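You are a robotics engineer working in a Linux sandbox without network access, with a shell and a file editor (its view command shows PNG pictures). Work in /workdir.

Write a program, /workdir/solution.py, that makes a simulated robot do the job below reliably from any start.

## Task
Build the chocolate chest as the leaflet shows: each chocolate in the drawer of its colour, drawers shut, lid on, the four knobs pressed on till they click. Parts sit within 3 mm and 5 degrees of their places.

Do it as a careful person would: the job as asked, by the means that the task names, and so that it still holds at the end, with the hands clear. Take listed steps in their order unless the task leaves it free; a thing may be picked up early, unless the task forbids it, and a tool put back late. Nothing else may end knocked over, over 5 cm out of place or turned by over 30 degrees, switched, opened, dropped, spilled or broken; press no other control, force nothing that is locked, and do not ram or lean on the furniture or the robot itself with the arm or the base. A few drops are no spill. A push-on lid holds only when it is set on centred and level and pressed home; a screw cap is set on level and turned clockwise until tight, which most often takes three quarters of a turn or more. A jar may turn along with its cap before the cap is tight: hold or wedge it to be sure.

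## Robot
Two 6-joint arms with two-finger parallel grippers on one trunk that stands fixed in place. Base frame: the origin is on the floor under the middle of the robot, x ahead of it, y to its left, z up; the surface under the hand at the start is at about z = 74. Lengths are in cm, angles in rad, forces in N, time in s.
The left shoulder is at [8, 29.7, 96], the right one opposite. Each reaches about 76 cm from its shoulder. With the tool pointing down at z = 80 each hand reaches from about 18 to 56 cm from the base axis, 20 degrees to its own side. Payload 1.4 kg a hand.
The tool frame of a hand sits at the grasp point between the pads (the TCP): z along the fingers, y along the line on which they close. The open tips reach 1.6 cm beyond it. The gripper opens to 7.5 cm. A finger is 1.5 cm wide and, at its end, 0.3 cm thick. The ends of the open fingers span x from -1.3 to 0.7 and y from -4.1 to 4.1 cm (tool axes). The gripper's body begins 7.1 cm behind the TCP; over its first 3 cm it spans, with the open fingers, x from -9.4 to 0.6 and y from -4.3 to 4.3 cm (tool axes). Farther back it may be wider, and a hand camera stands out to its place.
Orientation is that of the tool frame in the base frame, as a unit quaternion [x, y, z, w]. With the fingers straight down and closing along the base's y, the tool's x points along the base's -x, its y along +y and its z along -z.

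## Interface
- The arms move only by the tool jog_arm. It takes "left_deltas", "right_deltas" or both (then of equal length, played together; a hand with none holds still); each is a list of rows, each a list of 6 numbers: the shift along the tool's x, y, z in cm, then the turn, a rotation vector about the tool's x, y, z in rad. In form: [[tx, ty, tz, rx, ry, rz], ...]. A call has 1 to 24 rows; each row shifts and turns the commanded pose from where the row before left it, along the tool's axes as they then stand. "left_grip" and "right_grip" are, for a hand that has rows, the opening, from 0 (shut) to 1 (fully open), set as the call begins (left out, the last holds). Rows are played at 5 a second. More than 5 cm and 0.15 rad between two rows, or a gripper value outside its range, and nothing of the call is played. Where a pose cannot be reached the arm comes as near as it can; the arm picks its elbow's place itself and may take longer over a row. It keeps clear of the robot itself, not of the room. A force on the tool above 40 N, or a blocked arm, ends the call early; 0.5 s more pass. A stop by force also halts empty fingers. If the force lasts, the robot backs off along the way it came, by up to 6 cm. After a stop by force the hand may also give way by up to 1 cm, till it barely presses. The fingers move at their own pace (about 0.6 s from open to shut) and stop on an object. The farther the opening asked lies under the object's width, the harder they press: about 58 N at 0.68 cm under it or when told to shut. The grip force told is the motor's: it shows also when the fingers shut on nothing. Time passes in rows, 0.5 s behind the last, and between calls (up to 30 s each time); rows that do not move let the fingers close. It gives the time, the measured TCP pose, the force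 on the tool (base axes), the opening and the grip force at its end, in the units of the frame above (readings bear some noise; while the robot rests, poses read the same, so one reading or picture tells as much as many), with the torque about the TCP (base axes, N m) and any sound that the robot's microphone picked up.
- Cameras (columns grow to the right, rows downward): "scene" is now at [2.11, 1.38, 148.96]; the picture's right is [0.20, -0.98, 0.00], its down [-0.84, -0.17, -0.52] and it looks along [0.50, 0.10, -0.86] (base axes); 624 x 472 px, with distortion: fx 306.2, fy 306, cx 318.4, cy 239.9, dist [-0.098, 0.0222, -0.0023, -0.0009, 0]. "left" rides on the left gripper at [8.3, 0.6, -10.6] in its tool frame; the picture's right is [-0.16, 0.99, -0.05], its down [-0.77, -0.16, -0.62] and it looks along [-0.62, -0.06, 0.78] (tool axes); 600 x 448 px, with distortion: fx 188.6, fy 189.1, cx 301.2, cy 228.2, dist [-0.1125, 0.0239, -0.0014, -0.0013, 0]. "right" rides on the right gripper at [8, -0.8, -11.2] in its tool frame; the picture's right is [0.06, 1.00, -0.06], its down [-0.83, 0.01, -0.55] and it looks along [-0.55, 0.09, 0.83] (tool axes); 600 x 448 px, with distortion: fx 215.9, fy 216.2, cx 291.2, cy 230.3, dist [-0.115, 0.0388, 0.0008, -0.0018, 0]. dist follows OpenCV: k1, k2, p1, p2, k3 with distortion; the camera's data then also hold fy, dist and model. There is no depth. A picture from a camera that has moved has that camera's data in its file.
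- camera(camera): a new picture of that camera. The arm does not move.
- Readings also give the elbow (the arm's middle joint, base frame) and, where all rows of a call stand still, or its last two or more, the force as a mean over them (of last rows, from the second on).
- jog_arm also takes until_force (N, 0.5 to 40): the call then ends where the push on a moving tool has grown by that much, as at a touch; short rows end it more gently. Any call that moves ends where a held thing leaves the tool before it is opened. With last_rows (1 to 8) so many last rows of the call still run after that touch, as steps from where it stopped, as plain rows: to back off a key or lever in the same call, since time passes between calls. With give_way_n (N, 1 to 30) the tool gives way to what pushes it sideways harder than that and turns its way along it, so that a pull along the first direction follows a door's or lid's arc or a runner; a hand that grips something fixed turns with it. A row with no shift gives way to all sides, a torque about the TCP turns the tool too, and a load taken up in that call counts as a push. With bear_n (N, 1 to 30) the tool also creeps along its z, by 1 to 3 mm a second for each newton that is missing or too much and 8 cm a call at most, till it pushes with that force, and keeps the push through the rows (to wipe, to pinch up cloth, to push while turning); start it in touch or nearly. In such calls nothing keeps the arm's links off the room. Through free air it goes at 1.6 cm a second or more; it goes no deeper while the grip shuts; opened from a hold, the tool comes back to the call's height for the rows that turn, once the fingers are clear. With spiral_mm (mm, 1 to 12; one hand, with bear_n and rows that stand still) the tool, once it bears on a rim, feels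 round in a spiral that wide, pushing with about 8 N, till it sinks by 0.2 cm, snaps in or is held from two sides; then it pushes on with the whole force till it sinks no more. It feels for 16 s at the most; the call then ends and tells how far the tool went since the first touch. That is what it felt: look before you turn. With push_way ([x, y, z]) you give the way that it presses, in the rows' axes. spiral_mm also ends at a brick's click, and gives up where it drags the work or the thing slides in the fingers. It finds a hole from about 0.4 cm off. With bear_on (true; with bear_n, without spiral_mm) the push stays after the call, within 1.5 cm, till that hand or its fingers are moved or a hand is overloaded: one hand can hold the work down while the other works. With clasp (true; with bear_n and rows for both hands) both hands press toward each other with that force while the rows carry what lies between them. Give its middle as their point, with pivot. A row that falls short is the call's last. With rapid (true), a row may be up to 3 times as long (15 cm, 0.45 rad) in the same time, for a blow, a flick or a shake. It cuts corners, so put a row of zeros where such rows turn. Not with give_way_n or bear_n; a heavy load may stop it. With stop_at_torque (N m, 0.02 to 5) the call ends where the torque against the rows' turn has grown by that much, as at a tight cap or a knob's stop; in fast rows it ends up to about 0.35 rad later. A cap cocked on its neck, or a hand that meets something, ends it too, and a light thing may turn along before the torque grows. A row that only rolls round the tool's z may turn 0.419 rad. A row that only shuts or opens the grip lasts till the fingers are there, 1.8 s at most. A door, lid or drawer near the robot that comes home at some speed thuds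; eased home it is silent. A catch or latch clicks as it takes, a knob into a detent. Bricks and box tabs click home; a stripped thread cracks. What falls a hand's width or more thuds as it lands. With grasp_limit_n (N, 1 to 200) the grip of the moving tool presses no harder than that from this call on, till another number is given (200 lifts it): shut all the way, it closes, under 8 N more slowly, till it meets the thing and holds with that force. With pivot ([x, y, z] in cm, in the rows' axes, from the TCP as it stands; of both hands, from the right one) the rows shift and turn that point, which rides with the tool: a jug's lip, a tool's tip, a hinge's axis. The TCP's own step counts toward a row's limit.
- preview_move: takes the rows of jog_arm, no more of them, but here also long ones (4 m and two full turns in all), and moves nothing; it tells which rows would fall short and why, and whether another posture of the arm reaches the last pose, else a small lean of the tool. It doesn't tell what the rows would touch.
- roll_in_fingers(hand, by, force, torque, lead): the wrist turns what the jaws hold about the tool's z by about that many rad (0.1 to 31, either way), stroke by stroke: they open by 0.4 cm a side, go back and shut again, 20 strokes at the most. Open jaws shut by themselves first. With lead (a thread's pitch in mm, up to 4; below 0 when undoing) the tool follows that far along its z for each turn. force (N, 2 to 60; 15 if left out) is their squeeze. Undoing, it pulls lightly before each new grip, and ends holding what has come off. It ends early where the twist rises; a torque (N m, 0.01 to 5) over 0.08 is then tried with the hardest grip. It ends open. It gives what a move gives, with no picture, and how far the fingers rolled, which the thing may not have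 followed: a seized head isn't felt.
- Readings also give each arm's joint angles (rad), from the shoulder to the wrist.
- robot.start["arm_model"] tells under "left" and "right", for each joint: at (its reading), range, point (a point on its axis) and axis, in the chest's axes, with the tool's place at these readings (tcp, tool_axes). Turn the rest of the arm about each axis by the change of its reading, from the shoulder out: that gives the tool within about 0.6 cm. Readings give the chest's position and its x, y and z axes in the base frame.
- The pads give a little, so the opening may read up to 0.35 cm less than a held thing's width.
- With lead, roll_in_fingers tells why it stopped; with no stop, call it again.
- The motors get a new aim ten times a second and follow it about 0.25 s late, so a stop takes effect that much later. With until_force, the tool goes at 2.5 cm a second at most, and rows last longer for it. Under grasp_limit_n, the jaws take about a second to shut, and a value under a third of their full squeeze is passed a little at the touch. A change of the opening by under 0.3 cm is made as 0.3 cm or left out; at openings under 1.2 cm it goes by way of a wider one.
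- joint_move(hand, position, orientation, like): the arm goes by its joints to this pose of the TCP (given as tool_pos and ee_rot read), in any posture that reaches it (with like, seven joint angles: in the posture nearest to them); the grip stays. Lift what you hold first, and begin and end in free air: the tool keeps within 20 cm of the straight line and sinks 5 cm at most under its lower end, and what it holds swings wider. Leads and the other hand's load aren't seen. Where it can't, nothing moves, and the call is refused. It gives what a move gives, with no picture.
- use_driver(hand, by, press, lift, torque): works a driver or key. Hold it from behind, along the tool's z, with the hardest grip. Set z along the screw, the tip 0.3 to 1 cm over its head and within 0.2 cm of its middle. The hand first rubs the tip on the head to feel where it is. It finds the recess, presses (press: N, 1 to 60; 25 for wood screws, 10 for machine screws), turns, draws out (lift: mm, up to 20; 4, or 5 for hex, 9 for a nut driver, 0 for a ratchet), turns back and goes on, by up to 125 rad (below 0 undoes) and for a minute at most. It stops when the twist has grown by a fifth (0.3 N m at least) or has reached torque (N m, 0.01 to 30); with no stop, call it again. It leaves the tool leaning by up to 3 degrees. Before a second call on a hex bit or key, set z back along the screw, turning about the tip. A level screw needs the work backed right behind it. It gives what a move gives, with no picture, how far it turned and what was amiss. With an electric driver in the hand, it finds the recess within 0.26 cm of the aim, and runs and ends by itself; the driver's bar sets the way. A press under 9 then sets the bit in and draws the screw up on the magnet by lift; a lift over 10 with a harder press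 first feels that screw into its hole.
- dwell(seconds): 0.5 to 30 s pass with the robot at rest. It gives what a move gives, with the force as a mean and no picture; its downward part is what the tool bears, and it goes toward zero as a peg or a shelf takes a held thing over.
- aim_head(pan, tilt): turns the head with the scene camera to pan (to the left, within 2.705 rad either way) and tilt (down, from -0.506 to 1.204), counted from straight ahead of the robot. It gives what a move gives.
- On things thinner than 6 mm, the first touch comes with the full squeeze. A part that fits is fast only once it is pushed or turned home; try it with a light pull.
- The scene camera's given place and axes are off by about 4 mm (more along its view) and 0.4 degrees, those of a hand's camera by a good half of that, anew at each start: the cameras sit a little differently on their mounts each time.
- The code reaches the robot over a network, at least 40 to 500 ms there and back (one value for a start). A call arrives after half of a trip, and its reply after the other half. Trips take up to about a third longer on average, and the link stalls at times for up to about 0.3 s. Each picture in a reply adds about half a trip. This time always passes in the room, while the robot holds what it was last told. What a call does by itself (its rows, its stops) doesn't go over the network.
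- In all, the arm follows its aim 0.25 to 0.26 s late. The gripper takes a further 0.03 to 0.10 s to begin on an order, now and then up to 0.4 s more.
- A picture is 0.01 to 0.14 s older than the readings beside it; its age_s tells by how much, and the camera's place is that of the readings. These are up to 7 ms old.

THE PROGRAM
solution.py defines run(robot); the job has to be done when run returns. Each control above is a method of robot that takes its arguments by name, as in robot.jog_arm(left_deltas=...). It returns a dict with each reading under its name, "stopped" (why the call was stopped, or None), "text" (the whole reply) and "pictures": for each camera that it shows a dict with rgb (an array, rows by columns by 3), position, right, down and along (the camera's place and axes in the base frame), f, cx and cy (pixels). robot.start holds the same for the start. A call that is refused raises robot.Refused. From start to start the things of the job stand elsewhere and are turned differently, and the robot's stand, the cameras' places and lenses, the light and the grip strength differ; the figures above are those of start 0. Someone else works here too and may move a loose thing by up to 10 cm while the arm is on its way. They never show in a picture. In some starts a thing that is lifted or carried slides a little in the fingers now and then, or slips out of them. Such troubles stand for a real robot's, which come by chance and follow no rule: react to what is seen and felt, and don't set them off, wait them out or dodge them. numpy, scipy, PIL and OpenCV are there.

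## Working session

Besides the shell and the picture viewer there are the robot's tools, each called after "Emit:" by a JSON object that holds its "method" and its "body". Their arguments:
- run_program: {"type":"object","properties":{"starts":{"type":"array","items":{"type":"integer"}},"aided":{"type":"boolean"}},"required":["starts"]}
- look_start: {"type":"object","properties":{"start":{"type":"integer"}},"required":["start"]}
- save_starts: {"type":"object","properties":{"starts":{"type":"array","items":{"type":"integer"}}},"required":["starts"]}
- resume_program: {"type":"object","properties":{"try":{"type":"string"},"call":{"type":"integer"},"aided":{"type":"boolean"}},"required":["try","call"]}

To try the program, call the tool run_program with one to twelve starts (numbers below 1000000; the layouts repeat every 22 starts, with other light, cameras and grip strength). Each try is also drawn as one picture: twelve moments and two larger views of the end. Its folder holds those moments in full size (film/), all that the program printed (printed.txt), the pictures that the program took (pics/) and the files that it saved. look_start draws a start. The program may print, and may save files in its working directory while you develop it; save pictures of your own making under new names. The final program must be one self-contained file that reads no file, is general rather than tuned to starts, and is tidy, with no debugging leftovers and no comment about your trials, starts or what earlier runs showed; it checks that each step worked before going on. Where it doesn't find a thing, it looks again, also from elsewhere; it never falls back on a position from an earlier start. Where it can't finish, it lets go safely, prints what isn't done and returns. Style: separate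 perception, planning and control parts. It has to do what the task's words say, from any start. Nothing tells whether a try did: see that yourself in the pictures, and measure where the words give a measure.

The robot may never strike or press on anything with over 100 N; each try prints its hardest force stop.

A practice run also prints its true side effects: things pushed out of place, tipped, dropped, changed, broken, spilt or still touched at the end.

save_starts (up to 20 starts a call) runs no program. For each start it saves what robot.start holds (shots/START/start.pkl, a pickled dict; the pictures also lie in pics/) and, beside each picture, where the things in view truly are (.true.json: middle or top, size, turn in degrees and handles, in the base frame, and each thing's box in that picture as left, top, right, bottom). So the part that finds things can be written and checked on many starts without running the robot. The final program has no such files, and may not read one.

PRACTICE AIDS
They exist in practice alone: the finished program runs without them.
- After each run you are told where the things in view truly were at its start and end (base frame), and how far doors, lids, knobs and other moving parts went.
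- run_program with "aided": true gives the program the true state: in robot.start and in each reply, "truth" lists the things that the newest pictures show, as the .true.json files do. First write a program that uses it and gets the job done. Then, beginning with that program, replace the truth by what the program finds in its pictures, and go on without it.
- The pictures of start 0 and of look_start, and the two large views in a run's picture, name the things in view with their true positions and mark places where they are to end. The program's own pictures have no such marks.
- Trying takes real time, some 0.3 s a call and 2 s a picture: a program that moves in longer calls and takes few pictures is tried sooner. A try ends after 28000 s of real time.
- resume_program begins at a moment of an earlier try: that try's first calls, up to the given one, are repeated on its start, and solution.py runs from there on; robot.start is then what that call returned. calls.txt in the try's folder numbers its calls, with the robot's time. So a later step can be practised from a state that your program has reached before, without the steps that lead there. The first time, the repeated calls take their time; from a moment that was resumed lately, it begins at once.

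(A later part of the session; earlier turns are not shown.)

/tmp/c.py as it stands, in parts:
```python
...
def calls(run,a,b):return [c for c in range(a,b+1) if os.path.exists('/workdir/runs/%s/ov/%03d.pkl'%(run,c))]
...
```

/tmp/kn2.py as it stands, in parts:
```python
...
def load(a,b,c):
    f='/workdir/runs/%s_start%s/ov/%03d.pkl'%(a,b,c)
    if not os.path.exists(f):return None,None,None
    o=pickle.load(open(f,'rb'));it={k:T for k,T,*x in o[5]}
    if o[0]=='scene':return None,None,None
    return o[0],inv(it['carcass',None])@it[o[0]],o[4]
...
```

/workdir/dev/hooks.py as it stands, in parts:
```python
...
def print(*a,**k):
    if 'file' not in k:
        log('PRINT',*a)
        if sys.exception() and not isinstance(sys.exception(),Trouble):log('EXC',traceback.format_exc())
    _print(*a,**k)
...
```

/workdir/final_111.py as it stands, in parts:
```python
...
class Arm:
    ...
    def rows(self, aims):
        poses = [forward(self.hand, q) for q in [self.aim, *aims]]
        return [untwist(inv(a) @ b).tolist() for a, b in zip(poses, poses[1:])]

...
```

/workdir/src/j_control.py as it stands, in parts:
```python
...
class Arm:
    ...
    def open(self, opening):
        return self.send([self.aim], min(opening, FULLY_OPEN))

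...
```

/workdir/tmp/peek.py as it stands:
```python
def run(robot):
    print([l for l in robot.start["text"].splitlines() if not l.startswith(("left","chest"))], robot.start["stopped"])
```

Emit:
{"method": "resume_program", "body": {"try": "111_start539", "call": 121}}

```text
start 539: the program ran to its end; ended at 184 s after 0 calls; force stops 0; side effects: blue sweet broken; picture: runs/117_start539/film.png
truly, at the start (base frame, cm): chest carcass middle [39.1, 16.7, 79.4], turned -106.0 degrees; gold divider middle [62.3, 39.9, 77.2], turned -5.0 degrees; white shelf insert middle [44.6, 44.3, 76.7], turned -111.0 degrees; gold bow lid middle [54.8, -27.4, 76.4], turned -129.0 degrees; blue paper drawer middle [57.3, 31.9, 76.4], turned 102.0 degrees; blue foil chocolate middle [36.0, -5.8, 75.9], turned 46.0 degrees; green paper drawer middle [54.6, 19.3, 76.4], turned 92.0 degrees; green foil chocolate middle [44.4, -5.9, 75.9], turned 88.0 degrees; purple paper drawer middle [64.9, 17.9, 76.4], turned -110.0 degrees; purple foil chocolate middle [61.5, -1.2, 75.9], turned 45.0 degrees; red paper drawer middle [42.2, 29.6, 76.4], turned -92.0 degrees; red foil chocolate middle [51.2, 12.1, 75.9], turned 105.0 degrees; gold drawer knob middle [56.0, -6.9, 75.7], turned -114.0 degrees; gold drawer knob middle [48.5, 7.8, 75.7], turned -151.0 degrees; gold drawer knob middle [49.1, -6.9, 75.7], turned -47.0 degrees; gold drawer knob middle [65.9, -11.7, 75.7], turned -130.0 degrees
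truly, at the end (base frame, cm): chest carcass middle [39.1, 16.7, 79.4], turned -106.0 degrees; gold divider middle [62.3, 39.9, 77.2], turned -5.0 degrees; white shelf insert middle [44.6, 44.3, 76.7], turned -111.0 degrees; gold bow lid middle [54.8, -27.4, 76.4], turned -129.0 degrees; blue paper drawer middle [57.3, 31.9, 76.4], turned 102.0 degrees; blue foil chocolate middle [36.1, -6.0, 75.9], turned 44.0 degrees; green paper drawer middle [54.6, 19.3, 76.4], turned 92.0 degrees; green foil chocolate middle [29.9, -14.3, 75.9], turned 88.0 degrees; purple paper drawer middle [64.9, 17.9, 76.4], turned -110.0 degrees; purple foil chocolate middle [61.5, -1.2, 75.9], turned 45.0 degrees; red paper drawer middle [42.2, 29.6, 76.4], turned -92.0 degrees; red foil chocolate middle [51.2, 12.1, 75.9], turned 105.0 degrees; gold drawer knob middle [56.0, -6.9, 75.7], turned -114.0 degrees; gold drawer knob middle [48.5, 7.8, 75.7], turned -151.0 degrees; gold drawer knob middle [49.1, -6.9, 75.7], turned -47.0 degrees; gold drawer knob middle [65.9, -11.7, 75.7], turned -130.0 degrees
['clock: 184.3', 'right_tool_pos: [35.42, -6.11, 76.83]', 'right_ee_rot: [-0.23, 0.906, 0.089, 0.343]', 'right_ft_force: [0.2, -0.4, 0.2]', 'right_mean force: [0.03, 0.03, -0.08]', 'right_ft_torque: [0.02, 0.0, 0.0]', 'right_finger_gap: 2.38', 'right_grasp_force: 0.0', 'right_joint angles: [0.726, 0.442, 0.0, 2.435, -0.445, 1.717, 0.175]', 'right_elbow: [15.89, -21.18, 119.9]', "right joints allow a turn about the tool's z of: [1.92, -2.269]", 'head pan, tilt: [0.25, 0.949]'] None
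```

```bash
cd /workdir && cp final_111.py solution.py && md5sum solution.py; sed -n 52,62p src/c_models.py; sed -n 140,200p src/h_planning.py
```

```text
3f7a2be0f5bc44dc9eeb463cd14448a3  solution.py
@lru_cache(maxsize=None)
def shape_of(kind, flavour=None):
    if kind == "drawer":
        return Shape(drawer_solids(flavour))
    if kind == "chocolate":
        return Shape([turned(flavour, [(1.33, 0), (1.36, 0.75), (1.36, 1.5), (1.19, 1.89),
                                       (0.76, 2.17), (0.1, 2.27)])])
    if kind == "knob":
        return Shape([turned("gold", [(0.73, 0), (0.733, 0.43), (0.73, 0.86)]),
                      turned("gold", [(0.85, 0.86), (0.853, 1.27), (0.85, 1.68), (0.47, 1.79),
                                      (0.05, 1.84)])])
        return [*pinches("faces", [(0, y, 2.7) for y in (-2.3, -1.2, 0, 1.2, 2.3)], X, 0.28, 2.0,
                         (20, 30, 42), leans=(0, -4, 4, -8, 8, -11, 11, -14, 14))]
    if kind == "drawer":
        return [*pinches("sides", [(0, y, 1.7) for y in (-2.8, 0, 2.5)], X, 5.33, 2.0, slopes + (36,)),
                *pinches("wall", [(x, 0, 2.3) for x in (-2.56, 2.56)], X, 0.2, 2.0, slopes, 0.7),
                *pinches("wall", [(0, 3.28, 2.3)], Y, 0.2, 2.0, slopes, 0.7),
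                *pinches("wall", [(0, -3.22, 3.0)], Y, 0.32, 1.6, slopes, 2.0)]
    if kind == "shelf":
        return [*pinches("middle", [(0, y, 2.4) for y in (-1.2, 0, 1.2)], X, 0.72, 2.5, slopes),
                *pinches("wall", [(x, 0, 2.4) for x in (-5.97, 5.97)], X, 0.2, 2.0, slopes, 1.0),
                *pinches("ends", [(0, 0, 2.4)], Y, 6.42, 2.0, slopes, 1.5)]
    point, width, spare, slopes = {"lid": (2.15 * Z, 3.6, 3.4, (0, 15, 30, 42)),
                                   "chocolate": (1.6 * Z, 2.72, 1.8, (0, 10, 20, 30, 42)),
                                   "knob": (1.65 * Z, 1.7, 1.8, (-40, 0, 20, 35, 45))}[kind]
    return [grasp for closing in [rot_z(k * math.pi / 12) @ X for k in range(12)] for grasp in (
        *pinches("round", [point], closing, width, spare, slopes),
        *pinches("round", [point], closing, width, spare, (48, 52, 54.5), short=0.2))]


@lru_cache(maxsize=None)
def turning_grasps(kind):
    """Grasps from all round, for parts that have fallen over."""
    around = [quarter + pitch for quarter in range(-180, 180, 90) for pitch in (0, 20, 40, 50, 70)]
    if kind == "carcass":
        sides = [(x, y, 8.0) for x in (-6.31, 6.31) for y in (-2.2, 0.5)]
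        return [*pinches("wall", sides, X, 0.32, 2.5, around, 0.5),
                *pinches("wall", [(x, 3.66, 8.2) for x in (-2, 2)], Y, 0.32, 2.5, around, 0.5)]
    if kind == "drawer":
        return [*pinches("sides", [(0, y, 1.65) for y in (-2.0, 2.0)], X, 5.33, 2.0, around, 0.5),
                *pinches("sides", [(x, 2.0, 1.65) for x in (-2.45, 2.45)], Z, 3.29, 2.5, around, 1.0)]
    if kind == "shelf":
        return [*pinches("middle", [(0, y, 2.2) for y in (-2.0, 2.0)], X, 0.72, 2.5, around, 0.5),
                *pinches("ends", [(x, 0, 1.0) for x in (-5.9, 0, 5.9)], Y, 6.42, 2.0, around, 1.5)]
    if kind == "divider":
        return [grasp for side in (1, -1)
                for grasp in pinches("edges", [(side * 0.95, y, 1.72) for y in (-2, 0, 2)], Z, 3.44,
                                     1.6, around, 1.0, press=-0.55 * side * X)
                if grasp.axes[0, 2] * side < -0.6]
    if kind == "lid":
        return []
    points, width, length = {"chocolate": ([Z], 2.72, 2.27),
                             "knob": ([1.25 * Z, 0.95 * Z], 1.7, 1.84)}[kind]
    return [grasp for short in (0.15, 0.5) for grasp in (
        *pinches("round", points, X, width, 2.2, around, 0.3 + short, short=short),
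        *pinches("ends", [Z * length / 2], Z, length, 2.2, around, 2.0 + short, short=short))]


def lies_upright(belief, part):
    return tilt_of(belief.pose(part)) < 0.15


def lies_flat(belief, part):
    return part.kind == "divider" and abs(belief.pose(part)[2, 0]) > 0.95


def tool_in_part(grasp, scale):
    axes = grasp.lean @ grasp.axes
    return pose(grasp.point * scale - axes @ PAD_POINT, axes)


def settled(grasp):
```

```bash
cd /workdir && cmp solution.py final_111.py && cp tmp/peek.py solution.py && cat > tmp/grip.py <<'EOF'
def run(robot):
    last=[robot.start]
    def shut(lim,o):
        r=robot.jog_arm(right_deltas=[[0]*6],right_grip=o/7.5,grasp_limit_n=lim)
        print(lim,round(o,2),'->',r['right_finger_gap'],r['right_grasp_force'],r['right_ft_force'],round(r['clock']-last[0]['clock'],1),[l for l in r['text'].splitlines() if l.startswith('heard')]);last[0]=r
        return r['right_finger_gap'],r['right_grasp_force']
    print(robot.start['right_finger_gap'],robot.start['right_grasp_force'])
    width=2.80;least=width-.35
    while width>least:
        for s in (1.15,.29):g,f=shut(200,width+s)
        if g>width+.1:
            g,f=shut(1.5,g-.31)
            if f>1.5:break
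        width=min(width-.01,g+.01)
EOF
cp tmp/grip.py solution.py; grep -n "FULLY_OPEN =" final_111.py
```

```text
1608:FULLY_OPEN = 7.5
```

Emit:
{"method": "resume_program", "body": {"try": "111_start539", "call": 109}}

```text
start 539: the program ran to its end; ended at 175 s after 3 calls; force stops 0; side effects: blue sweet is still touched; picture: runs/118_start539/film.png
truly, at the start (base frame, cm): chest carcass middle [39.1, 16.7, 79.4], turned -106.0 degrees; gold divider middle [62.3, 39.9, 77.2], turned -5.0 degrees; white shelf insert middle [44.6, 44.3, 76.7], turned -111.0 degrees; gold bow lid middle [54.8, -27.4, 76.4], turned -129.0 degrees; blue paper drawer middle [57.3, 31.9, 76.4], turned 102.0 degrees; blue foil chocolate middle [36.0, -5.8, 75.9], turned 46.0 degrees; green paper drawer middle [54.6, 19.3, 76.4], turned 92.0 degrees; green foil chocolate middle [44.4, -5.9, 75.9], turned 88.0 degrees; purple paper drawer middle [64.9, 17.9, 76.4], turned -110.0 degrees; purple foil chocolate middle [61.5, -1.2, 75.9], turned 45.0 degrees; red paper drawer middle [42.2, 29.6, 76.4], turned -92.0 degrees; red foil chocolate middle [51.2, 12.1, 75.9], turned 105.0 degrees; gold drawer knob middle [56.0, -6.9, 75.7], turned -114.0 degrees; gold drawer knob middle [48.5, 7.8, 75.7], turned -151.0 degrees; gold drawer knob middle [49.1, -6.9, 75.7], turned -47.0 degrees; gold drawer knob middle [65.9, -11.7, 75.7], turned -130.0 degrees
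truly, at the end (base frame, cm): chest carcass middle [39.1, 16.7, 79.4], turned -106.0 degrees; gold divider middle [62.3, 39.9, 77.2], turned -5.0 degrees; white shelf insert middle [44.6, 44.3, 76.7], turned -111.0 degrees; gold bow lid middle [54.8, -27.4, 76.4], turned -129.0 degrees; blue paper drawer middle [57.3, 31.9, 76.4], turned 102.0 degrees; blue foil chocolate middle [36.0, -6.0, 75.9], turned 46.0 degrees; green paper drawer middle [54.6, 19.3, 76.4], turned 92.0 degrees; green foil chocolate middle [29.9, -14.3, 75.9], turned 88.0 degrees; purple paper drawer middle [64.9, 17.9, 76.4], turned -110.0 degrees; purple foil chocolate middle [61.5, -1.2, 75.9], turned 45.0 degrees; red paper drawer middle [42.2, 29.6, 76.4], turned -92.0 degrees; red foil chocolate middle [51.2, 12.1, 75.9], turned 105.0 degrees; gold drawer knob middle [56.0, -6.9, 75.7], turned -114.0 degrees; gold drawer knob middle [48.5, 7.8, 75.7], turned -151.0 degrees; gold drawer knob middle [49.1, -6.9, 75.7], turned -47.0 degrees; gold drawer knob middle [65.9, -11.7, 75.7], turned -130.0 degrees
2.76 3.1
200 3.95 -> 3.95 0.0 [-0.1, -0.2, -0.3] 0.9 []
200 3.09 -> 3.08 0.0 [-0.5, 0.1, -0.3] 1.0 []
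1.5 2.77 -> 2.76 3.8 [-0.4, -0.2, 0.2] 1.2 []
```

```bash
cd /workdir && cp final_111.py solution.py && md5sum solution.py
```

```text
3f7a2be0f5bc44dc9eeb463cd14448a3  solution.py
```

```bash
cd /workdir && cmp solution.py final_111.py && cat > tmp/peek.py <<'EOF'
def run(robot):
    for r in (robot.start, robot.dwell(seconds=0.5), robot.dwell(seconds=0.5), robot.dwell(seconds=0.5), robot.dwell(seconds=2)):
        print(r['clock'], r['right_finger_gap'], r['right_grasp_force'])
EOF
cp tmp/peek.py solution.py; sed -n 105,123p runs/111_start539/calls.txt | tr '\n' ';'
```

```text
105 166.6 s camera;106 168.9 s jog_arm;107 169.7 s jog_arm;108 170.7 s jog_arm;109 171.9 s jog_arm;110 172.9 s jog_arm;111 173.8 s jog_arm;112 174.6 s jog_arm;113 175.7 s jog_arm;114 176.7 s jog_arm;115 177.4 s jog_arm;116 178.4 s jog_arm;117 179.3 s jog_arm;118 180.6 s jog_arm;119 181.6 s jog_arm;120 182.5 s jog_arm;121 183.8 s jog_arm;122 185.5 s jog_arm;123 185.6 s camera;
```

Emit:
{"method": "resume_program", "body": {"try": "111_start539", "call": 112}}

```text
start 539: the program ran to its end; ended at 181 s after 4 calls; force stops 0; side effects: blue sweet is still touched; picture: runs/119_start539/film.png
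truly, at the start (base frame, cm): chest carcass middle [39.1, 16.7, 79.4], turned -106.0 degrees; gold divider middle [62.3, 39.9, 77.2], turned -5.0 degrees; white shelf insert middle [44.6, 44.3, 76.7], turned -111.0 degrees; gold bow lid middle [54.8, -27.4, 76.4], turned -129.0 degrees; blue paper drawer middle [57.3, 31.9, 76.4], turned 102.0 degrees; blue foil chocolate middle [36.0, -5.8, 75.9], turned 46.0 degrees; green paper drawer middle [54.6, 19.3, 76.4], turned 92.0 degrees; green foil chocolate middle [44.4, -5.9, 75.9], turned 88.0 degrees; purple paper drawer middle [64.9, 17.9, 76.4], turned -110.0 degrees; purple foil chocolate middle [61.5, -1.2, 75.9], turned 45.0 degrees; red paper drawer middle [42.2, 29.6, 76.4], turned -92.0 degrees; red foil chocolate middle [51.2, 12.1, 75.9], turned 105.0 degrees; gold drawer knob middle [56.0, -6.9, 75.7], turned -114.0 degrees; gold drawer knob middle [48.5, 7.8, 75.7], turned -151.0 degrees; gold drawer knob middle [49.1, -6.9, 75.7], turned -47.0 degrees; gold drawer knob middle [65.9, -11.7, 75.7], turned -130.0 degrees
truly, at the end (base frame, cm): chest carcass middle [39.1, 16.7, 79.4], turned -106.0 degrees; gold divider middle [62.3, 39.9, 77.2], turned -5.0 degrees; white shelf insert middle [44.6, 44.3, 76.7], turned -111.0 degrees; gold bow lid middle [54.8, -27.4, 76.4], turned -129.0 degrees; blue paper drawer middle [57.3, 31.9, 76.4], turned 102.0 degrees; blue foil chocolate middle [36.0, -6.0, 75.9], turned 46.0 degrees; green paper drawer middle [54.6, 19.3, 76.4], turned 92.0 degrees; green foil chocolate middle [29.9, -14.3, 75.9], turned 88.0 degrees; purple paper drawer middle [64.9, 17.9, 76.4], turned -110.0 degrees; purple foil chocolate middle [61.5, -1.2, 75.9], turned 45.0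 degrees; red paper drawer middle [42.2, 29.6, 76.4], turned -92.0 degrees; red foil chocolate middle [51.2, 12.1, 75.9], turned 105.0 degrees; gold drawer knob middle [56.0, -6.9, 75.7], turned -114.0 degrees; gold drawer knob middle [48.5, 7.8, 75.7], turned -151.0 degrees; gold drawer knob middle [49.1, -6.9, 75.7], turned -47.0 degrees; gold drawer knob middle [65.9, -11.7, 75.7], turned -130.0 degrees
174.8 2.69 6.6
175.9 2.69 6.7
176.9 2.69 6.8
178.0 2.69 6.2
180.5 2.69 6.4
```

Emit:
{"method": "resume_program", "body": {"try": "111_start539", "call": 115}}

```text
start 539: the program ran to its end; ended at 184 s after 4 calls; force stops 0; side effects: blue sweet is still touched; picture: runs/120_start539/film.png
truly, at the start (base frame, cm): chest carcass middle [39.1, 16.7, 79.4], turned -106.0 degrees; gold divider middle [62.3, 39.9, 77.2], turned -5.0 degrees; white shelf insert middle [44.6, 44.3, 76.7], turned -111.0 degrees; gold bow lid middle [54.8, -27.4, 76.4], turned -129.0 degrees; blue paper drawer middle [57.3, 31.9, 76.4], turned 102.0 degrees; blue foil chocolate middle [36.0, -5.8, 75.9], turned 46.0 degrees; green paper drawer middle [54.6, 19.3, 76.4], turned 92.0 degrees; green foil chocolate middle [44.4, -5.9, 75.9], turned 88.0 degrees; purple paper drawer middle [64.9, 17.9, 76.4], turned -110.0 degrees; purple foil chocolate middle [61.5, -1.2, 75.9], turned 45.0 degrees; red paper drawer middle [42.2, 29.6, 76.4], turned -92.0 degrees; red foil chocolate middle [51.2, 12.1, 75.9], turned 105.0 degrees; gold drawer knob middle [56.0, -6.9, 75.7], turned -114.0 degrees; gold drawer knob middle [48.5, 7.8, 75.7], turned -151.0 degrees; gold drawer knob middle [49.1, -6.9, 75.7], turned -47.0 degrees; gold drawer knob middle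 [65.9, -11.7, 75.7], turned -130.0 degrees
truly, at the end (base frame, cm): chest carcass middle [39.1, 16.7, 79.4], turned -106.0 degrees; gold divider middle [62.3, 39.9, 77.2], turned -5.0 degrees; white shelf insert middle [44.6, 44.3, 76.7], turned -111.0 degrees; gold bow lid middle [54.8, -27.4, 76.4], turned -129.0 degrees; blue paper drawer middle [57.3, 31.9, 76.4], turned 102.0 degrees; blue foil chocolate middle [36.0, -6.0, 75.9], turned 46.0 degrees; green paper drawer middle [54.6, 19.3, 76.4], turned 92.0 degrees; green foil chocolate middle [29.9, -14.3, 75.9], turned 88.0 degrees; purple paper drawer middle [64.9, 17.9, 76.4], turned -110.0 degrees; purple foil chocolate middle [61.5, -1.2, 75.9], turned 45.0 degrees; red paper drawer middle [42.2, 29.6, 76.4], turned -92.0 degrees; red foil chocolate middle [51.2, 12.1, 75.9], turned 105.0 degrees; gold drawer knob middle [56.0, -6.9, 75.7], turned -114.0 degrees; gold drawer knob middle [48.5, 7.8, 75.7], turned -151.0 degrees; gold drawer knob middle [49.1, -6.9, 75.7], turned -47.0 degrees; gold drawer knob middle [65.9, -11.7, 75.7], turned -130.0 degrees
178.2 2.66 4.1
179.2 2.66 4.2
180.3 2.66 4.3
181.3 2.66 3.7
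183.9 2.66 3.9
```

```bash
cd /workdir && cp final_111.py solution.py && md5sum solution.py; grep -n "squeeze" solution.py | head -30
```

```text
3f7a2be0f5bc44dc9eeb463cd14448a3  solution.py
822:                q=q, gap=reply[hand + "_finger_gap"], squeeze=reply[hand + "_grasp_force"],
2310:    def squeeze(self):
2311:        return self.belief.arms[self.hand].squeeze
2322:        if self.gap < max(former_gap - 0.3, 0.3) or self.squeeze < 0.5:
2392:    def shut(self, squeeze, opening=0):
2393:        return self.send([self.aim], opening, grasp_limit_n=squeeze)
2407:                if self.squeeze > LIGHT_SQUEEZE:
2788:        felt = arm.gap > min(0.45 * width, 1.0) and (arm.squeeze > 0.5 or not light)
```

```bash
cd /workdir && cat > tools/choc.py <<'EOF'
import cv2,json,sys,numpy as np
def proj(j,p):
    R=np.array([j['right'],j['down'],j['along']]);K=np.array([[j['f'],0,j['cx']],[0,j['fy'],j['cy']],[0,0,1]])
    return cv2.projectPoints((np.array(p,float)-j['position'])@R.T,np.zeros(3),np.zeros(3),K,np.array(j['dist'],float))[0][:,0]
d='/workdir/runs/111_start539/pics/'
A=(36,-5.8,75.9);B=(47.9,-16.5,75.9)
ims=[]
for n,p in (('053_scene',A),('090_right',A),('092_right',A),('106_scene',A),('114_right',A),('122_right',A),('125_right',A),('128_right',A),('521_right',B),('523_right',B)):
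    j=json.load(open(d+n+'.json'));im=cv2.imread(d+n+'.png')
    c=np.array(j['position']);z=np.array(p)-c;z/=np.linalg.norm(z);x=np.cross(z,(0,0,1));x/=np.linalg.norm(x);y=np.cross(z,x)
    g=np.linspace(-3,3,240);U,V=np.meshgrid(g,g);P=np.array(p)+U[...,None]*x+V[...,None]*y
    m=proj(j,P.reshape(-1,3)).reshape(240,240,2).astype('f4')
    M=np.clip(cv2.remap(im,m,None,cv2.INTER_CUBIC)*1.8,0,255).astype('u1')
    k=(M[...,0].astype(int)-M[...,1]>0)&(M[...,0].astype(int)-M[...,2]>30)
    ys,xs=np.nonzero(k)
    cv2.putText(M,'%s az%.0f el%.0f'%(n[:5],np.degrees(np.arctan2(z[1],z[0])),np.degrees(np.arcsin(-z[2]))),(2,14),0,0.45,(0,255,255))
    if len(xs):cv2.putText(M,'w%.2f h%.2f'%(np.ptp(xs)/40,np.ptp(ys)/40),(2,232),0,0.45,(0,255,255))
    ims.append(M)
cv2.imwrite('/tmp/ov.png',np.vstack([np.hstack(ims[:5]),np.hstack(ims[5:])]))
EOF
python3 tools/choc.py; cat runs/111_start539/printed.txt; ls runs/111_start539/pics | sort -n | sed -n 30,70p | grep -v json | tr '\n' ' '
```

```text
Setback: the blue chocolate has slipped out.
Setback: the knob has slipped out.
The chest is built.
049_right.png 053_scene.png 058_right.png 060_right.png 070_right.png 076_right.png 082_right.png 086_scene.png 090_right.png 092_right.png 106_scene.png 107_scene.png 110_right.png 114_right.png 118_right.png 122_right.png 125_right.png 128_right.png 148_right.png 151_right.png 159_scene.png 
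```

View /tmp/ov.png

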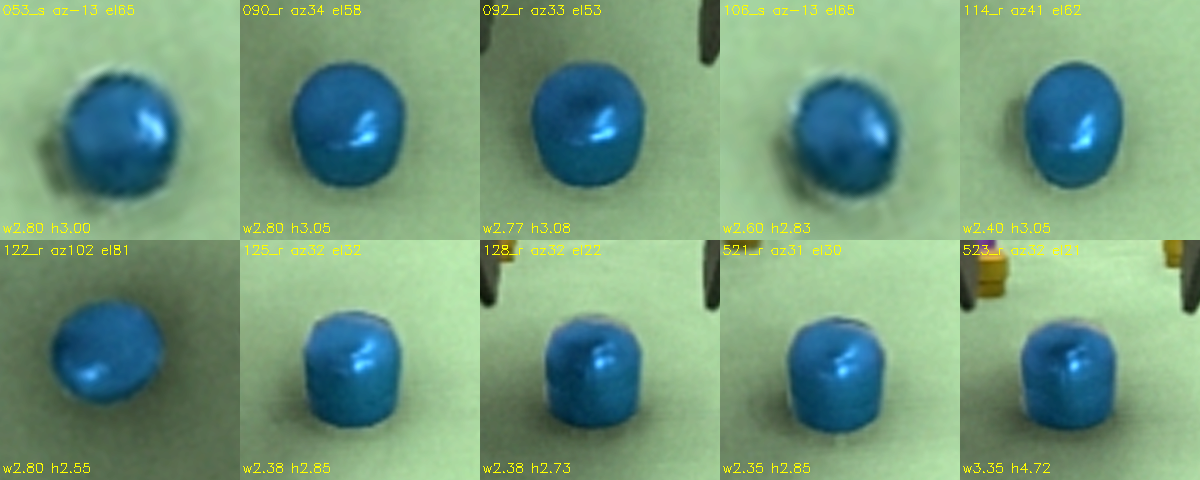

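```bash
cd /workdir && cmp solution.py final_111.py && cat > tmp/grip.py <<'EOF'
import numpy as np
def run(robot):
    last=[robot.start];rows=[]
    def shut(lim,o):
        r=robot.jog_arm(right_deltas=[[0]*6],right_grip=float(o/7.5),grasp_limit_n=lim)
        dt=r['clock']-last[0]['clock'];last[0]=r
        return r['right_finger_gap'],r['right_grasp_force'],dt
    for w in np.linspace(3.02,2.76,90):
        shut(200,w+1.15);g,f,_=shut(200,w+.29)
        g3,f3,dt=shut(1.5,g-.31)
        r=robot.dwell(seconds=0.5);last[0]=r
        rows.append((w+.29,g,g-.31,g3,f3,dt,r['right_finger_gap'],r['right_grasp_force']))
    np.savetxt('rows.txt',rows,fmt='%.2f')
EOF
cp tmp/grip.py solution.py
```

```text
(no output)
```

Emit:
{"method": "resume_program", "body": {"try": "111_start539", "call": 79}}

```text
start 539: the program ran to its end; ended at 479 s after 360 calls; force stops 0; side effects: blue sweet broken; picture: runs/121_start539/film.png
truly, at the start (base frame, cm): chest carcass middle [39.1, 16.7, 79.4], turned -106.0 degrees; gold divider middle [62.3, 39.9, 77.2], turned -5.0 degrees; white shelf insert middle [44.6, 44.3, 76.7], turned -111.0 degrees; gold bow lid middle [54.8, -27.4, 76.4], turned -129.0 degrees; blue paper drawer middle [57.3, 31.9, 76.4], turned 102.0 degrees; blue foil chocolate middle [36.0, -5.8, 75.9], turned 46.0 degrees; green paper drawer middle [54.6, 19.3, 76.4], turned 92.0 degrees; green foil chocolate middle [44.4, -5.9, 75.9], turned 88.0 degrees; purple paper drawer middle [64.9, 17.9, 76.4], turned -110.0 degrees; purple foil chocolate middle [61.5, -1.2, 75.9], turned 45.0 degrees; red paper drawer middle [42.2, 29.6, 76.4], turned -92.0 degrees; red foil chocolate middle [51.2, 12.1, 75.9], turned 105.0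 degrees; gold drawer knob middle [56.0, -6.9, 75.7], turned -114.0 degrees; gold drawer knob middle [48.5, 7.8, 75.7], turned -151.0 degrees; gold drawer knob middle [49.1, -6.9, 75.7], turned -47.0 degrees; gold drawer knob middle [65.9, -11.7, 75.7], turned -130.0 degrees
truly, at the end (base frame, cm): chest carcass middle [39.1, 16.7, 79.4], turned -106.0 degrees; gold divider middle [62.3, 39.9, 77.2], turned -5.0 degrees; white shelf insert middle [44.6, 44.3, 76.7], turned -111.0 degrees; gold bow lid middle [54.8, -27.4, 76.4], turned -129.0 degrees; blue paper drawer middle [57.3, 31.9, 76.4], turned 102.0 degrees; blue foil chocolate middle [36.0, -5.8, 75.9], turned 46.0 degrees; green paper drawer middle [54.6, 19.3, 76.4], turned 92.0 degrees; green foil chocolate middle [29.9, -14.3, 75.9], turned 88.0 degrees; purple paper drawer middle [64.9, 17.9, 76.4], turned -110.0 degrees; red paper drawer middle [42.2, 29.6, 76.4], turned -92.0 degrees; red foil chocolate middle [51.2, 12.1, 75.9], turned 105.0 degrees; gold drawer knob middle [56.0, -6.9, 75.7], turned -114.0 degrees; gold drawer knob middle [48.5, 7.8, 75.7], turned -151.0 degrees; gold drawer knob middle [49.1, -6.9, 75.7], turned -47.0 degrees; gold drawer knob middle [65.9, -11.7, 75.7], turned -130.0 degrees
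```

```bash
cd /workdir && cp final_111.py solution.py && md5sum solution.py; f=$(find runs/12[1-9]_start539 -name rows.txt | sort | tail -1); echo $f; awk '{printf "%.2f e2=%+.0f | cmd %.2f e3=%+.0f F %.1f t %.1f | %+.0f %.1f\n",$1,($2-$1)*100,$3,($4-$3)*100,$5,$6,($7-$3)*100,$8}' $f
```

```text
3f7a2be0f5bc44dc9eeb463cd14448a3  solution.py
runs/121_start539/rows.txt
3.31 e2=-6 | cmd 2.94 e3=-7 F 0.1 t 0.8 | -7 0.1
3.31 e2=-6 | cmd 2.94 e3=-7 F 0.4 t 1.2 | -7 0.3
3.30 e2=-5 | cmd 2.94 e3=-7 F 0.1 t 1.3 | -7 0.2
3.30 e2=-5 | cmd 2.94 e3=+3 F 0.0 t 0.8 | +3 0.0
3.30 e2=-5 | cmd 2.94 e3=-7 F 0.0 t 0.8 | -7 0.0
3.30 e2=-5 | cmd 2.94 e3=+3 F 0.1 t 1.2 | +3 0.0
3.29 e2=-4 | cmd 2.94 e3=+3 F 0.1 t 0.8 | +3 0.1
3.29 e2=-4 | cmd 2.94 e3=-7 F 0.2 t 0.8 | -7 0.1
3.29 e2=-4 | cmd 2.94 e3=-7 F 0.0 t 1.2 | -7 0.1
3.28 e2=-3 | cmd 2.94 e3=-7 F 0.0 t 1.3 | -7 0.0
3.28 e2=-3 | cmd 2.94 e3=-7 F 0.0 t 1.3 | -7 0.1
3.28 e2=-3 | cmd 2.94 e3=-7 F 0.2 t 0.7 | -7 0.1
3.27 e2=-2 | cmd 2.94 e3=-7 F 0.0 t 1.3 | -7 0.0
3.27 e2=-2 | cmd 2.94 e3=-7 F 0.0 t 1.3 | -7 0.0
3.27 e2=-2 | cmd 2.94 e3=-7 F 0.0 t 0.8 | -7 0.2
3.27 e2=-2 | cmd 2.94 e3=-7 F 0.1 t 1.2 | -7 0.0
3.26 e2=-1 | cmd 2.94 e3=+3 F 0.1 t 1.3 | +3 0.1
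3.26 e2=-1 | cmd 2.94 e3=-7 F 0.1 t 1.3 | -7 0.0
3.26 e2=-1 | cmd 2.94 e3=-7 F 0.1 t 0.8 | -7 0.1
3.25 e2=+0 | cmd 2.94 e3=-7 F 0.0 t 1.2 | -7 0.2
3.25 e2=+0 | cmd 2.94 e3=-7 F 0.1 t 0.8 | -7 0.1
3.25 e2=+0 | cmd 2.94 e3=-7 F 0.1 t 0.8 | -7 0.0
3.25 e2=+0 | cmd 2.94 e3=-7 F 0.0 t 0.7 | -7 0.1
3.24 e2=+1 | cmd 2.94 e3=+3 F 0.1 t 1.3 | +3 0.1
3.24 e2=+1 | cmd 2.94 e3=-7 F 0.1 t 1.3 | -7 0.0
3.24 e2=+1 | cmd 2.94 e3=-7 F 0.0 t 1.2 | -7 0.0
3.23 e2=+2 | cmd 2.94 e3=-7 F 0.1 t 1.2 | -7 0.1
3.23 e2=+2 | cmd 2.94 e3=+3 F 0.0 t 1.3 | +3 0.0
3.23 e2=+2 | cmd 2.94 e3=-7 F 0.0 t 0.8 | -7 0.0
3.23 e2=+2 | cmd 2.94 e3=-7 F 0.1 t 1.2 | -7 0.0
3.22 e2=+3 | cmd 2.94 e3=-7 F 0.0 t 1.3 | -7 0.1
3.22 e2=-4 | cmd 2.87 e3=-7 F 2.1 t 0.8 | -7 1.5
3.22 e2=+0 | cmd 2.91 e3=-1 F 0.2 t 1.2 | -1 0.1
3.21 e2=+1 | cmd 2.91 e3=-8 F 1.1 t 1.3 | -8 1.3
3.21 e2=+1 | cmd 2.91 e3=+3 F 0.1 t 1.3 | +3 0.0
3.21 e2=+1 | cmd 2.91 e3=+3 F 0.1 t 1.2 | +3 0.0
3.20 e2=+2 | cmd 2.91 e3=-8 F 0.5 t 0.8 | -8 0.6
3.20 e2=+5 | cmd 2.94 e3=-11 F 0.8 t 0.8 | -11 0.4
3.20 e2=+5 | cmd 2.94 e3=-11 F 0.3 t 1.3 | -11 0.1
3.20 e2=-5 | cmd 2.84 e3=-4 F 1.8 t 1.3 | -4 2.0
3.19 e2=-1 | cmd 2.87 e3=-4 F 1.0 t 1.3 | -4 0.7
3.19 e2=+3 | cmd 2.91 e3=-8 F 0.7 t 1.2 | -8 0.7
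3.19 e2=+3 | cmd 2.91 e3=-8 F 0.5 t 1.3 | -8 0.2
3.18 e2=-3 | cmd 2.84 e3=-4 F 2.2 t 1.3 | -4 2.3
3.18 e2=+0 | cmd 2.87 e3=+3 F 0.1 t 0.8 | +3 0.0
3.18 e2=+0 | cmd 2.87 e3=-4 F 1.3 t 1.2 | -4 1.4
3.18 e2=+4 | cmd 2.91 e3=-8 F 0.9 t 0.8 | -8 0.7
3.17 e2=-6 | cmd 2.80 e3=+3 F 0.4 t 0.8 | +3 0.1
3.17 e2=-2 | cmd 2.84 e3=-4 F 2.6 t 1.2 | -4 2.3
3.17 e2=+1 | cmd 2.87 e3=-4 F 1.3 t 1.2 | -4 1.1
3.16 e2=-5 | cmd 2.80 e3=+3 F 0.5 t 1.2 | +3 0.7
3.16 e2=-5 | cmd 2.80 e3=+0 F 0.0 t 1.3 | +0 0.1
3.16 e2=-5 | cmd 2.80 e3=-11 F 0.2 t 0.8 | -11 0.1
3.16 e2=-5 | cmd 2.80 e3=-11 F 0.0 t 0.7 | -11 0.1
3.15 e2=-4 | cmd 2.80 e3=-11 F 0.1 t 1.3 | -11 0.0
3.15 e2=-4 | cmd 2.80 e3=-11 F 0.1 t 1.3 | -11 0.0
3.15 e2=-4 | cmd 2.80 e3=-11 F 0.0 t 0.7 | -11 0.1
3.14 e2=-3 | cmd 2.80 e3=-11 F 0.2 t 1.2 | -11 0.0
3.14 e2=-3 | cmd 2.80 e3=-11 F 0.1 t 1.3 | -11 0.0
3.14 e2=-3 | cmd 2.80 e3=-11 F 0.1 t 0.8 | -11 0.0
3.13 e2=-2 | cmd 2.80 e3=-11 F 0.1 t 1.2 | -11 0.1
3.13 e2=-2 | cmd 2.80 e3=-11 F 0.1 t 0.8 | -11 0.0
3.13 e2=-2 | cmd 2.80 e3=-11 F 0.0 t 0.8 | -11 0.0
3.13 e2=-2 | cmd 2.80 e3=-11 F 0.1 t 0.8 | -11 0.0
3.12 e2=-1 | cmd 2.80 e3=+0 F 0.1 t 1.2 | +0 0.0
3.12 e2=-1 | cmd 2.80 e3=-11 F 0.0 t 0.8 | -11 0.1
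3.12 e2=-1 | cmd 2.80 e3=+0 F 0.0 t 1.3 | +0 0.1
3.11 e2=+0 | cmd 2.80 e3=-11 F 0.1 t 1.3 | -11 0.1
3.11 e2=+0 | cmd 2.80 e3=-11 F 0.0 t 0.8 | -11 0.1
3.11 e2=+0 | cmd 2.80 e3=-11 F 0.1 t 0.7 | -11 0.0
3.11 e2=+0 | cmd 2.80 e3=-11 F 0.0 t 1.3 | -11 0.1
3.10 e2=+1 | cmd 2.80 e3=+0 F 0.0 t 1.3 | +0 0.0
3.10 e2=+1 | cmd 2.80 e3=-11 F 0.0 t 0.7 | -11 0.0
3.10 e2=+1 | cmd 2.80 e3=+0 F 0.0 t 1.3 | +0 0.0
3.09 e2=+2 | cmd 2.80 e3=-11 F 0.0 t 1.2 | -11 0.1
3.09 e2=+2 | cmd 2.80 e3=-11 F 0.0 t 1.3 | -11 0.1
3.09 e2=+2 | cmd 2.80 e3=-11 F 0.0 t 0.8 | -11 0.1
3.09 e2=+2 | cmd 2.80 e3=-11 F 0.0 t 0.8 | -11 0.1
3.08 e2=+3 | cmd 2.80 e3=-11 F 0.0 t 1.2 | -11 0.0
3.08 e2=+3 | cmd 2.80 e3=+0 F 0.0 t 1.4 | +0 0.0
3.08 e2=+3 | cmd 2.80 e3=+0 F 0.2 t 0.8 | +0 0.1
3.07 e2=+4 | cmd 2.80 e3=-11 F 0.2 t 1.3 | -11 0.1
3.07 e2=+4 | cmd 2.80 e3=-11 F 0.1 t 1.2 | -11 0.1
3.07 e2=+4 | cmd 2.80 e3=+0 F 0.1 t 0.7 | +0 0.1
3.06 e2=+5 | cmd 2.80 e3=-11 F 0.0 t 0.8 | -11 0.1
3.06 e2=+5 | cmd 2.80 e3=-11 F 0.0 t 1.3 | -11 0.0
3.06 e2=+5 | cmd 2.80 e3=-11 F 0.0 t 1.2 | -11 0.1
3.06 e2=-5 | cmd 2.70 e3=-1 F 0.1 t 1.3 | -1 0.1
3.05 e2=-4 | cmd 2.70 e3=-8 F 0.1 t 0.8 | -8 0.1
3.05 e2=-4 | cmd 2.70 e3=-8 F 0.1 t 0.8 | -8 0.1
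```

```bash
cd /workdir && cmp solution.py final_111.py && cat > tmp/grip.py <<'EOF'
import numpy as np, itertools
def run(robot):
    def shut(lim,o):
        r=robot.jog_arm(right_deltas=[[0]*6],right_grip=float(o/7.5),grasp_limit_n=lim)
        return r['right_finger_gap'],r['right_grasp_force']
    def lightly(width):
        free=width+0.03;o=[]
        for run_up in np.resize((1.15,1.3,0.95,1.22,1.05),40):
            for s in (run_up,0.37):g,f=shut(200,free+s)
            if g>free+0.33:
                e,f=shut(1.5,g-0.31);o.append('%.2f>%.2f/%.1f'%(g,e,f))
                if f>1.5:break
                free=min(free-0.007,e)
            else:o.append('(%.2f)'%g)
            if free<2.7:return o+['GONE']
        return o
    for k in range(20):
        w=(2.80,2.83,2.86,2.81)[k%4]
        shut(200,w+1.8+0.03*k);o=lightly(w);print(w,*o)
        if o[-1]=='GONE':break
EOF
cp tmp/grip.py solution.py
```

```text
(no output)
```

Emit:
{"method": "resume_program", "body": {"try": "111_start539", "call": 79}}

```text
start 539: the program ran to its end; ended at 1049 s after 997 calls; force stops 0; side effects: blue sweet is still touched; picture: runs/122_start539/film.png
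truly, at the start (base frame, cm): chest carcass middle [39.1, 16.7, 79.4], turned -106.0 degrees; gold divider middle [62.3, 39.9, 77.2], turned -5.0 degrees; white shelf insert middle [44.6, 44.3, 76.7], turned -111.0 degrees; gold bow lid middle [54.8, -27.4, 76.4], turned -129.0 degrees; blue paper drawer middle [57.3, 31.9, 76.4], turned 102.0 degrees; blue foil chocolate middle [36.0, -5.8, 75.9], turned 46.0 degrees; green paper drawer middle [54.6, 19.3, 76.4], turned 92.0 degrees; green foil chocolate middle [44.4, -5.9, 75.9], turned 88.0 degrees; purple paper drawer middle [64.9, 17.9, 76.4], turned -110.0 degrees; purple foil chocolate middle [61.5, -1.2, 75.9], turned 45.0 degrees; red paper drawer middle [42.2, 29.6, 76.4], turned -92.0 degrees; red foil chocolate middle [51.2, 12.1, 75.9], turned 105.0 degrees; gold drawer knob middle [56.0, -6.9, 75.7], turned -114.0 degrees; gold drawer knob middle [48.5, 7.8, 75.7], turned -151.0 degrees; gold drawer knob middle [49.1, -6.9, 75.7], turned -47.0 degrees; gold drawer knob middle [65.9, -11.7, 75.7], turned -130.0 degrees
truly, at the end (base frame, cm): chest carcass middle [39.1, 16.7, 79.4], turned -106.0 degrees; gold divider middle [62.3, 39.9, 77.2], turned -5.0 degrees; white shelf insert middle [44.6, 44.3, 76.7], turned -111.0 degrees; gold bow lid middle [54.8, -27.4, 76.4], turned -129.0 degrees; blue paper drawer middle [57.3, 31.9, 76.4], turned 102.0 degrees; blue foil chocolate middle [36.0, -5.9, 75.9], turned 45.0 degrees; green paper drawer middle [54.6, 19.3, 76.4], turned 92.0 degrees; green foil chocolate middle [29.9, -14.3, 75.9], turned 88.0 degrees; purple paper drawer middle [64.9, 17.9, 76.4], turned -110.0 degrees; red paper drawer middle [42.2, 29.6, 76.4], turned -92.0 degrees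; red foil chocolate middle [51.2, 12.1, 75.9], turned 105.0 degrees; gold drawer knob middle [56.0, -6.9, 75.7], turned -114.0 degrees; gold drawer knob middle [48.5, 7.8, 75.7], turned -151.0 degrees; gold drawer knob middle [65.9, -11.7, 75.7], turned -130.0 degrees
15) (3.15) (3.15) (3.15) (3.15) (3.15) (3.15) (3.15)
2.86 3.25>2.94/0.1 3.25>2.87/0.3 3.25>2.97/0.0 3.25>2.87/0.1 3.25>2.87/0.2 3.25>2.87/0.0 3.18>2.80/1.9
2.81 3.18>2.90/0.0 3.18>2.83/0.8 3.22>2.83/0.6 3.25>2.94/0.0 3.15>2.76/2.4
2.8 3.18>2.80/1.5 3.22>2.83/1.1 (3.11) (3.11) (3.11) (3.11) (3.11) (3.11) (3.11) (3.11) (3.11) (3.11) (3.11) (3.11) (3.11) (3.11) (3.11) (3.11) (3.11) (3.11) (3.11) (3.11) (3.11) (3.11) (3.11) (3.11) (3.11) (3.11) (3.11) (3.11) (3.11) (3.11) (3.11) (3.11) (3.11) (3.11) (3.11) (3.11) (3.11) (3.11)
2.83 3.22>2.83/0.3 3.25>2.83/0.1 (3.15) (3.15) (3.15) (3.15) (3.15) (3.15) (3.15) (3.15) (3.15) (3.15) (3.15) (3.15) (3.15) (3.15) (3.15) (3.15) (3.15) (3.15) (3.15) (3.15) (3.15) (3.15) (3.15) (3.15) (3.15) (3.15) (3.15) (3.15) (3.15) (3.15) (3.15) (3.15) (3.15) (3.15) (3.15) (3.15) (3.15) (3.15)
2.86 3.25>2.87/0.3 3.25>2.87/0.7 3.25>2.97/0.1 3.25>2.87/0.0 3.25>2.87/0.4 3.18>2.87/0.1 3.18>2.80/1.7
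2.81 3.22>2.90/0.1 3.22>2.90/0.2 3.22>2.83/1.0 3.22>2.83/0.9 3.15>2.80/2.1
2.8 3.18>2.90/0.1 3.18>2.90/0.0 3.18>2.83/0.9 3.22>2.90/0.1 3.22>2.90/0.1 (3.11) (3.11) (3.11) (3.11) (3.11) (3.11) (3.11) (3.11) (3.11) (3.11) (3.11) (3.11) (3.11) (3.11) (3.11) (3.11) (3.11) (3.11) (3.11) (3.11) (3.11) (3.11) (3.11) (3.11) (3.11) (3.11) (3.11) (3.11) (3.11) (3.11) (3.11) (3.11) (3.11) (3.11) (3.11)
2.83 3.22>2.83/0.5 3.25>2.83/1.0 (3.15) (3.15) (3.15) (3.15) (3.15) (3.15) (3.15) (3.15) (3.15) (3.15) (3.15) (3.15) (3.15) (3.15) (3.15) (3.15) (3.15) (3.15) (3.15) (3.15) (3.15) (3.15) (3.15) (3.15) (3.15) (3.15) (3.15) (3.15) (3.15) (3.15) (3.15) (3.15) (3.15) (3.15) (3.15) (3.15) (3.15) (3.15)
2.86 3.25>2.87/1.0 3.25>2.97/0.1 3.25>2.87/0.6 3.25>2.87/0.1 3.25>2.97/0.0 3.18>2.87/0.1 3.18>2.80/2.3
2.81 3.22>2.83/1.5 3.22>2.83/1.2 3.25>2.87/0.2 3.15>2.80/2.4
2.8 3.18>2.90/0.2 3.18>2.83/0.9 3.22>2.83/0.0 3.15>2.80/2.9
2.83 (3.18) (3.18) (3.18) (3.18) (3.18) (3.18) (3.18) (3.18) (3.18) (3.18) (3.18) (3.18) (3.18) (3.18) (3.18) (3.18) (3.18) (3.18) (3.18) (3.18) (3.18) (3.18) (3.18) (3.18) (3.18) (3.18) (3.18) (3.18) (3.18) (3.18) (3.18) (3.18) (3.18) (3.18) (3.18) (3.18) (3.18) (3.18) (3.18) (3.18)
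2.86 3.29>2.97/0.2 3.29>2.90/0.1 3.29>2.97/0.1 (3.18) (3.18) (3.18) (3.18) (3.18) (3.18) (3.18) (3.18) (3.18) (3.18) (3.18) (3.18) (3.18) (3.18) (3.18) (3.18) (3.18) (3.18) (3.18) (3.18) (3.18) (3.18) (3.18) (3.18) (3.18) (3.18) (3.18) (3.18) (3.18) (3.18) (3.18) (3.18) (3.18) (3.18) (3.18) (3.18) (3.18)
2.81 3.18>2.83/1.2 3.22>2.83/0.6 3.25>2.83/0.9 3.15>2.80/2.3
```

```bash
cd /workdir && cp final_111.py solution.py && md5sum solution.py; python3 - <<'EOF'
import glob
# early light grips in other tries: three short jogs, then a lift and a picture
for f in sorted(glob.glob('runs/11[01]_start*/calls.txt')):
    L=[l.split() for l in open(f)][:200];t=[float(l[1]) for l in L];k=[l[3] for l in L]
    out=[]
    for i in range(6,len(L)):
        d=[t[j]-t[j-1] for j in range(i-4,i)]
        if k[i]=='camera' and all(x=='jog_arm' for x in k[i-5:i]) and d[3]>1.5 and max(d[:2])<1.25 and d[2]<1.6: out.append(i-2)
    print(f.split('/')[1],out[:5],end='; ')
EOF
```

```text
3f7a2be0f5bc44dc9eeb463cd14448a3  solution.py
110_start523 []; 110_start524 [81]; 110_start525 [53]; 110_start526 [54]; 110_start527 []; 110_start528 []; 110_start529 []; 110_start530 []; 110_start531 [54]; 110_start532 []; 111_start533 []; 111_start534 []; 111_start535 []; 111_start536 [54]; 111_start537 []; 111_start538 [56]; 111_start539 [54, 120]; 111_start540 []; 111_start541 []; 111_start542 [81, 105]; 
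```

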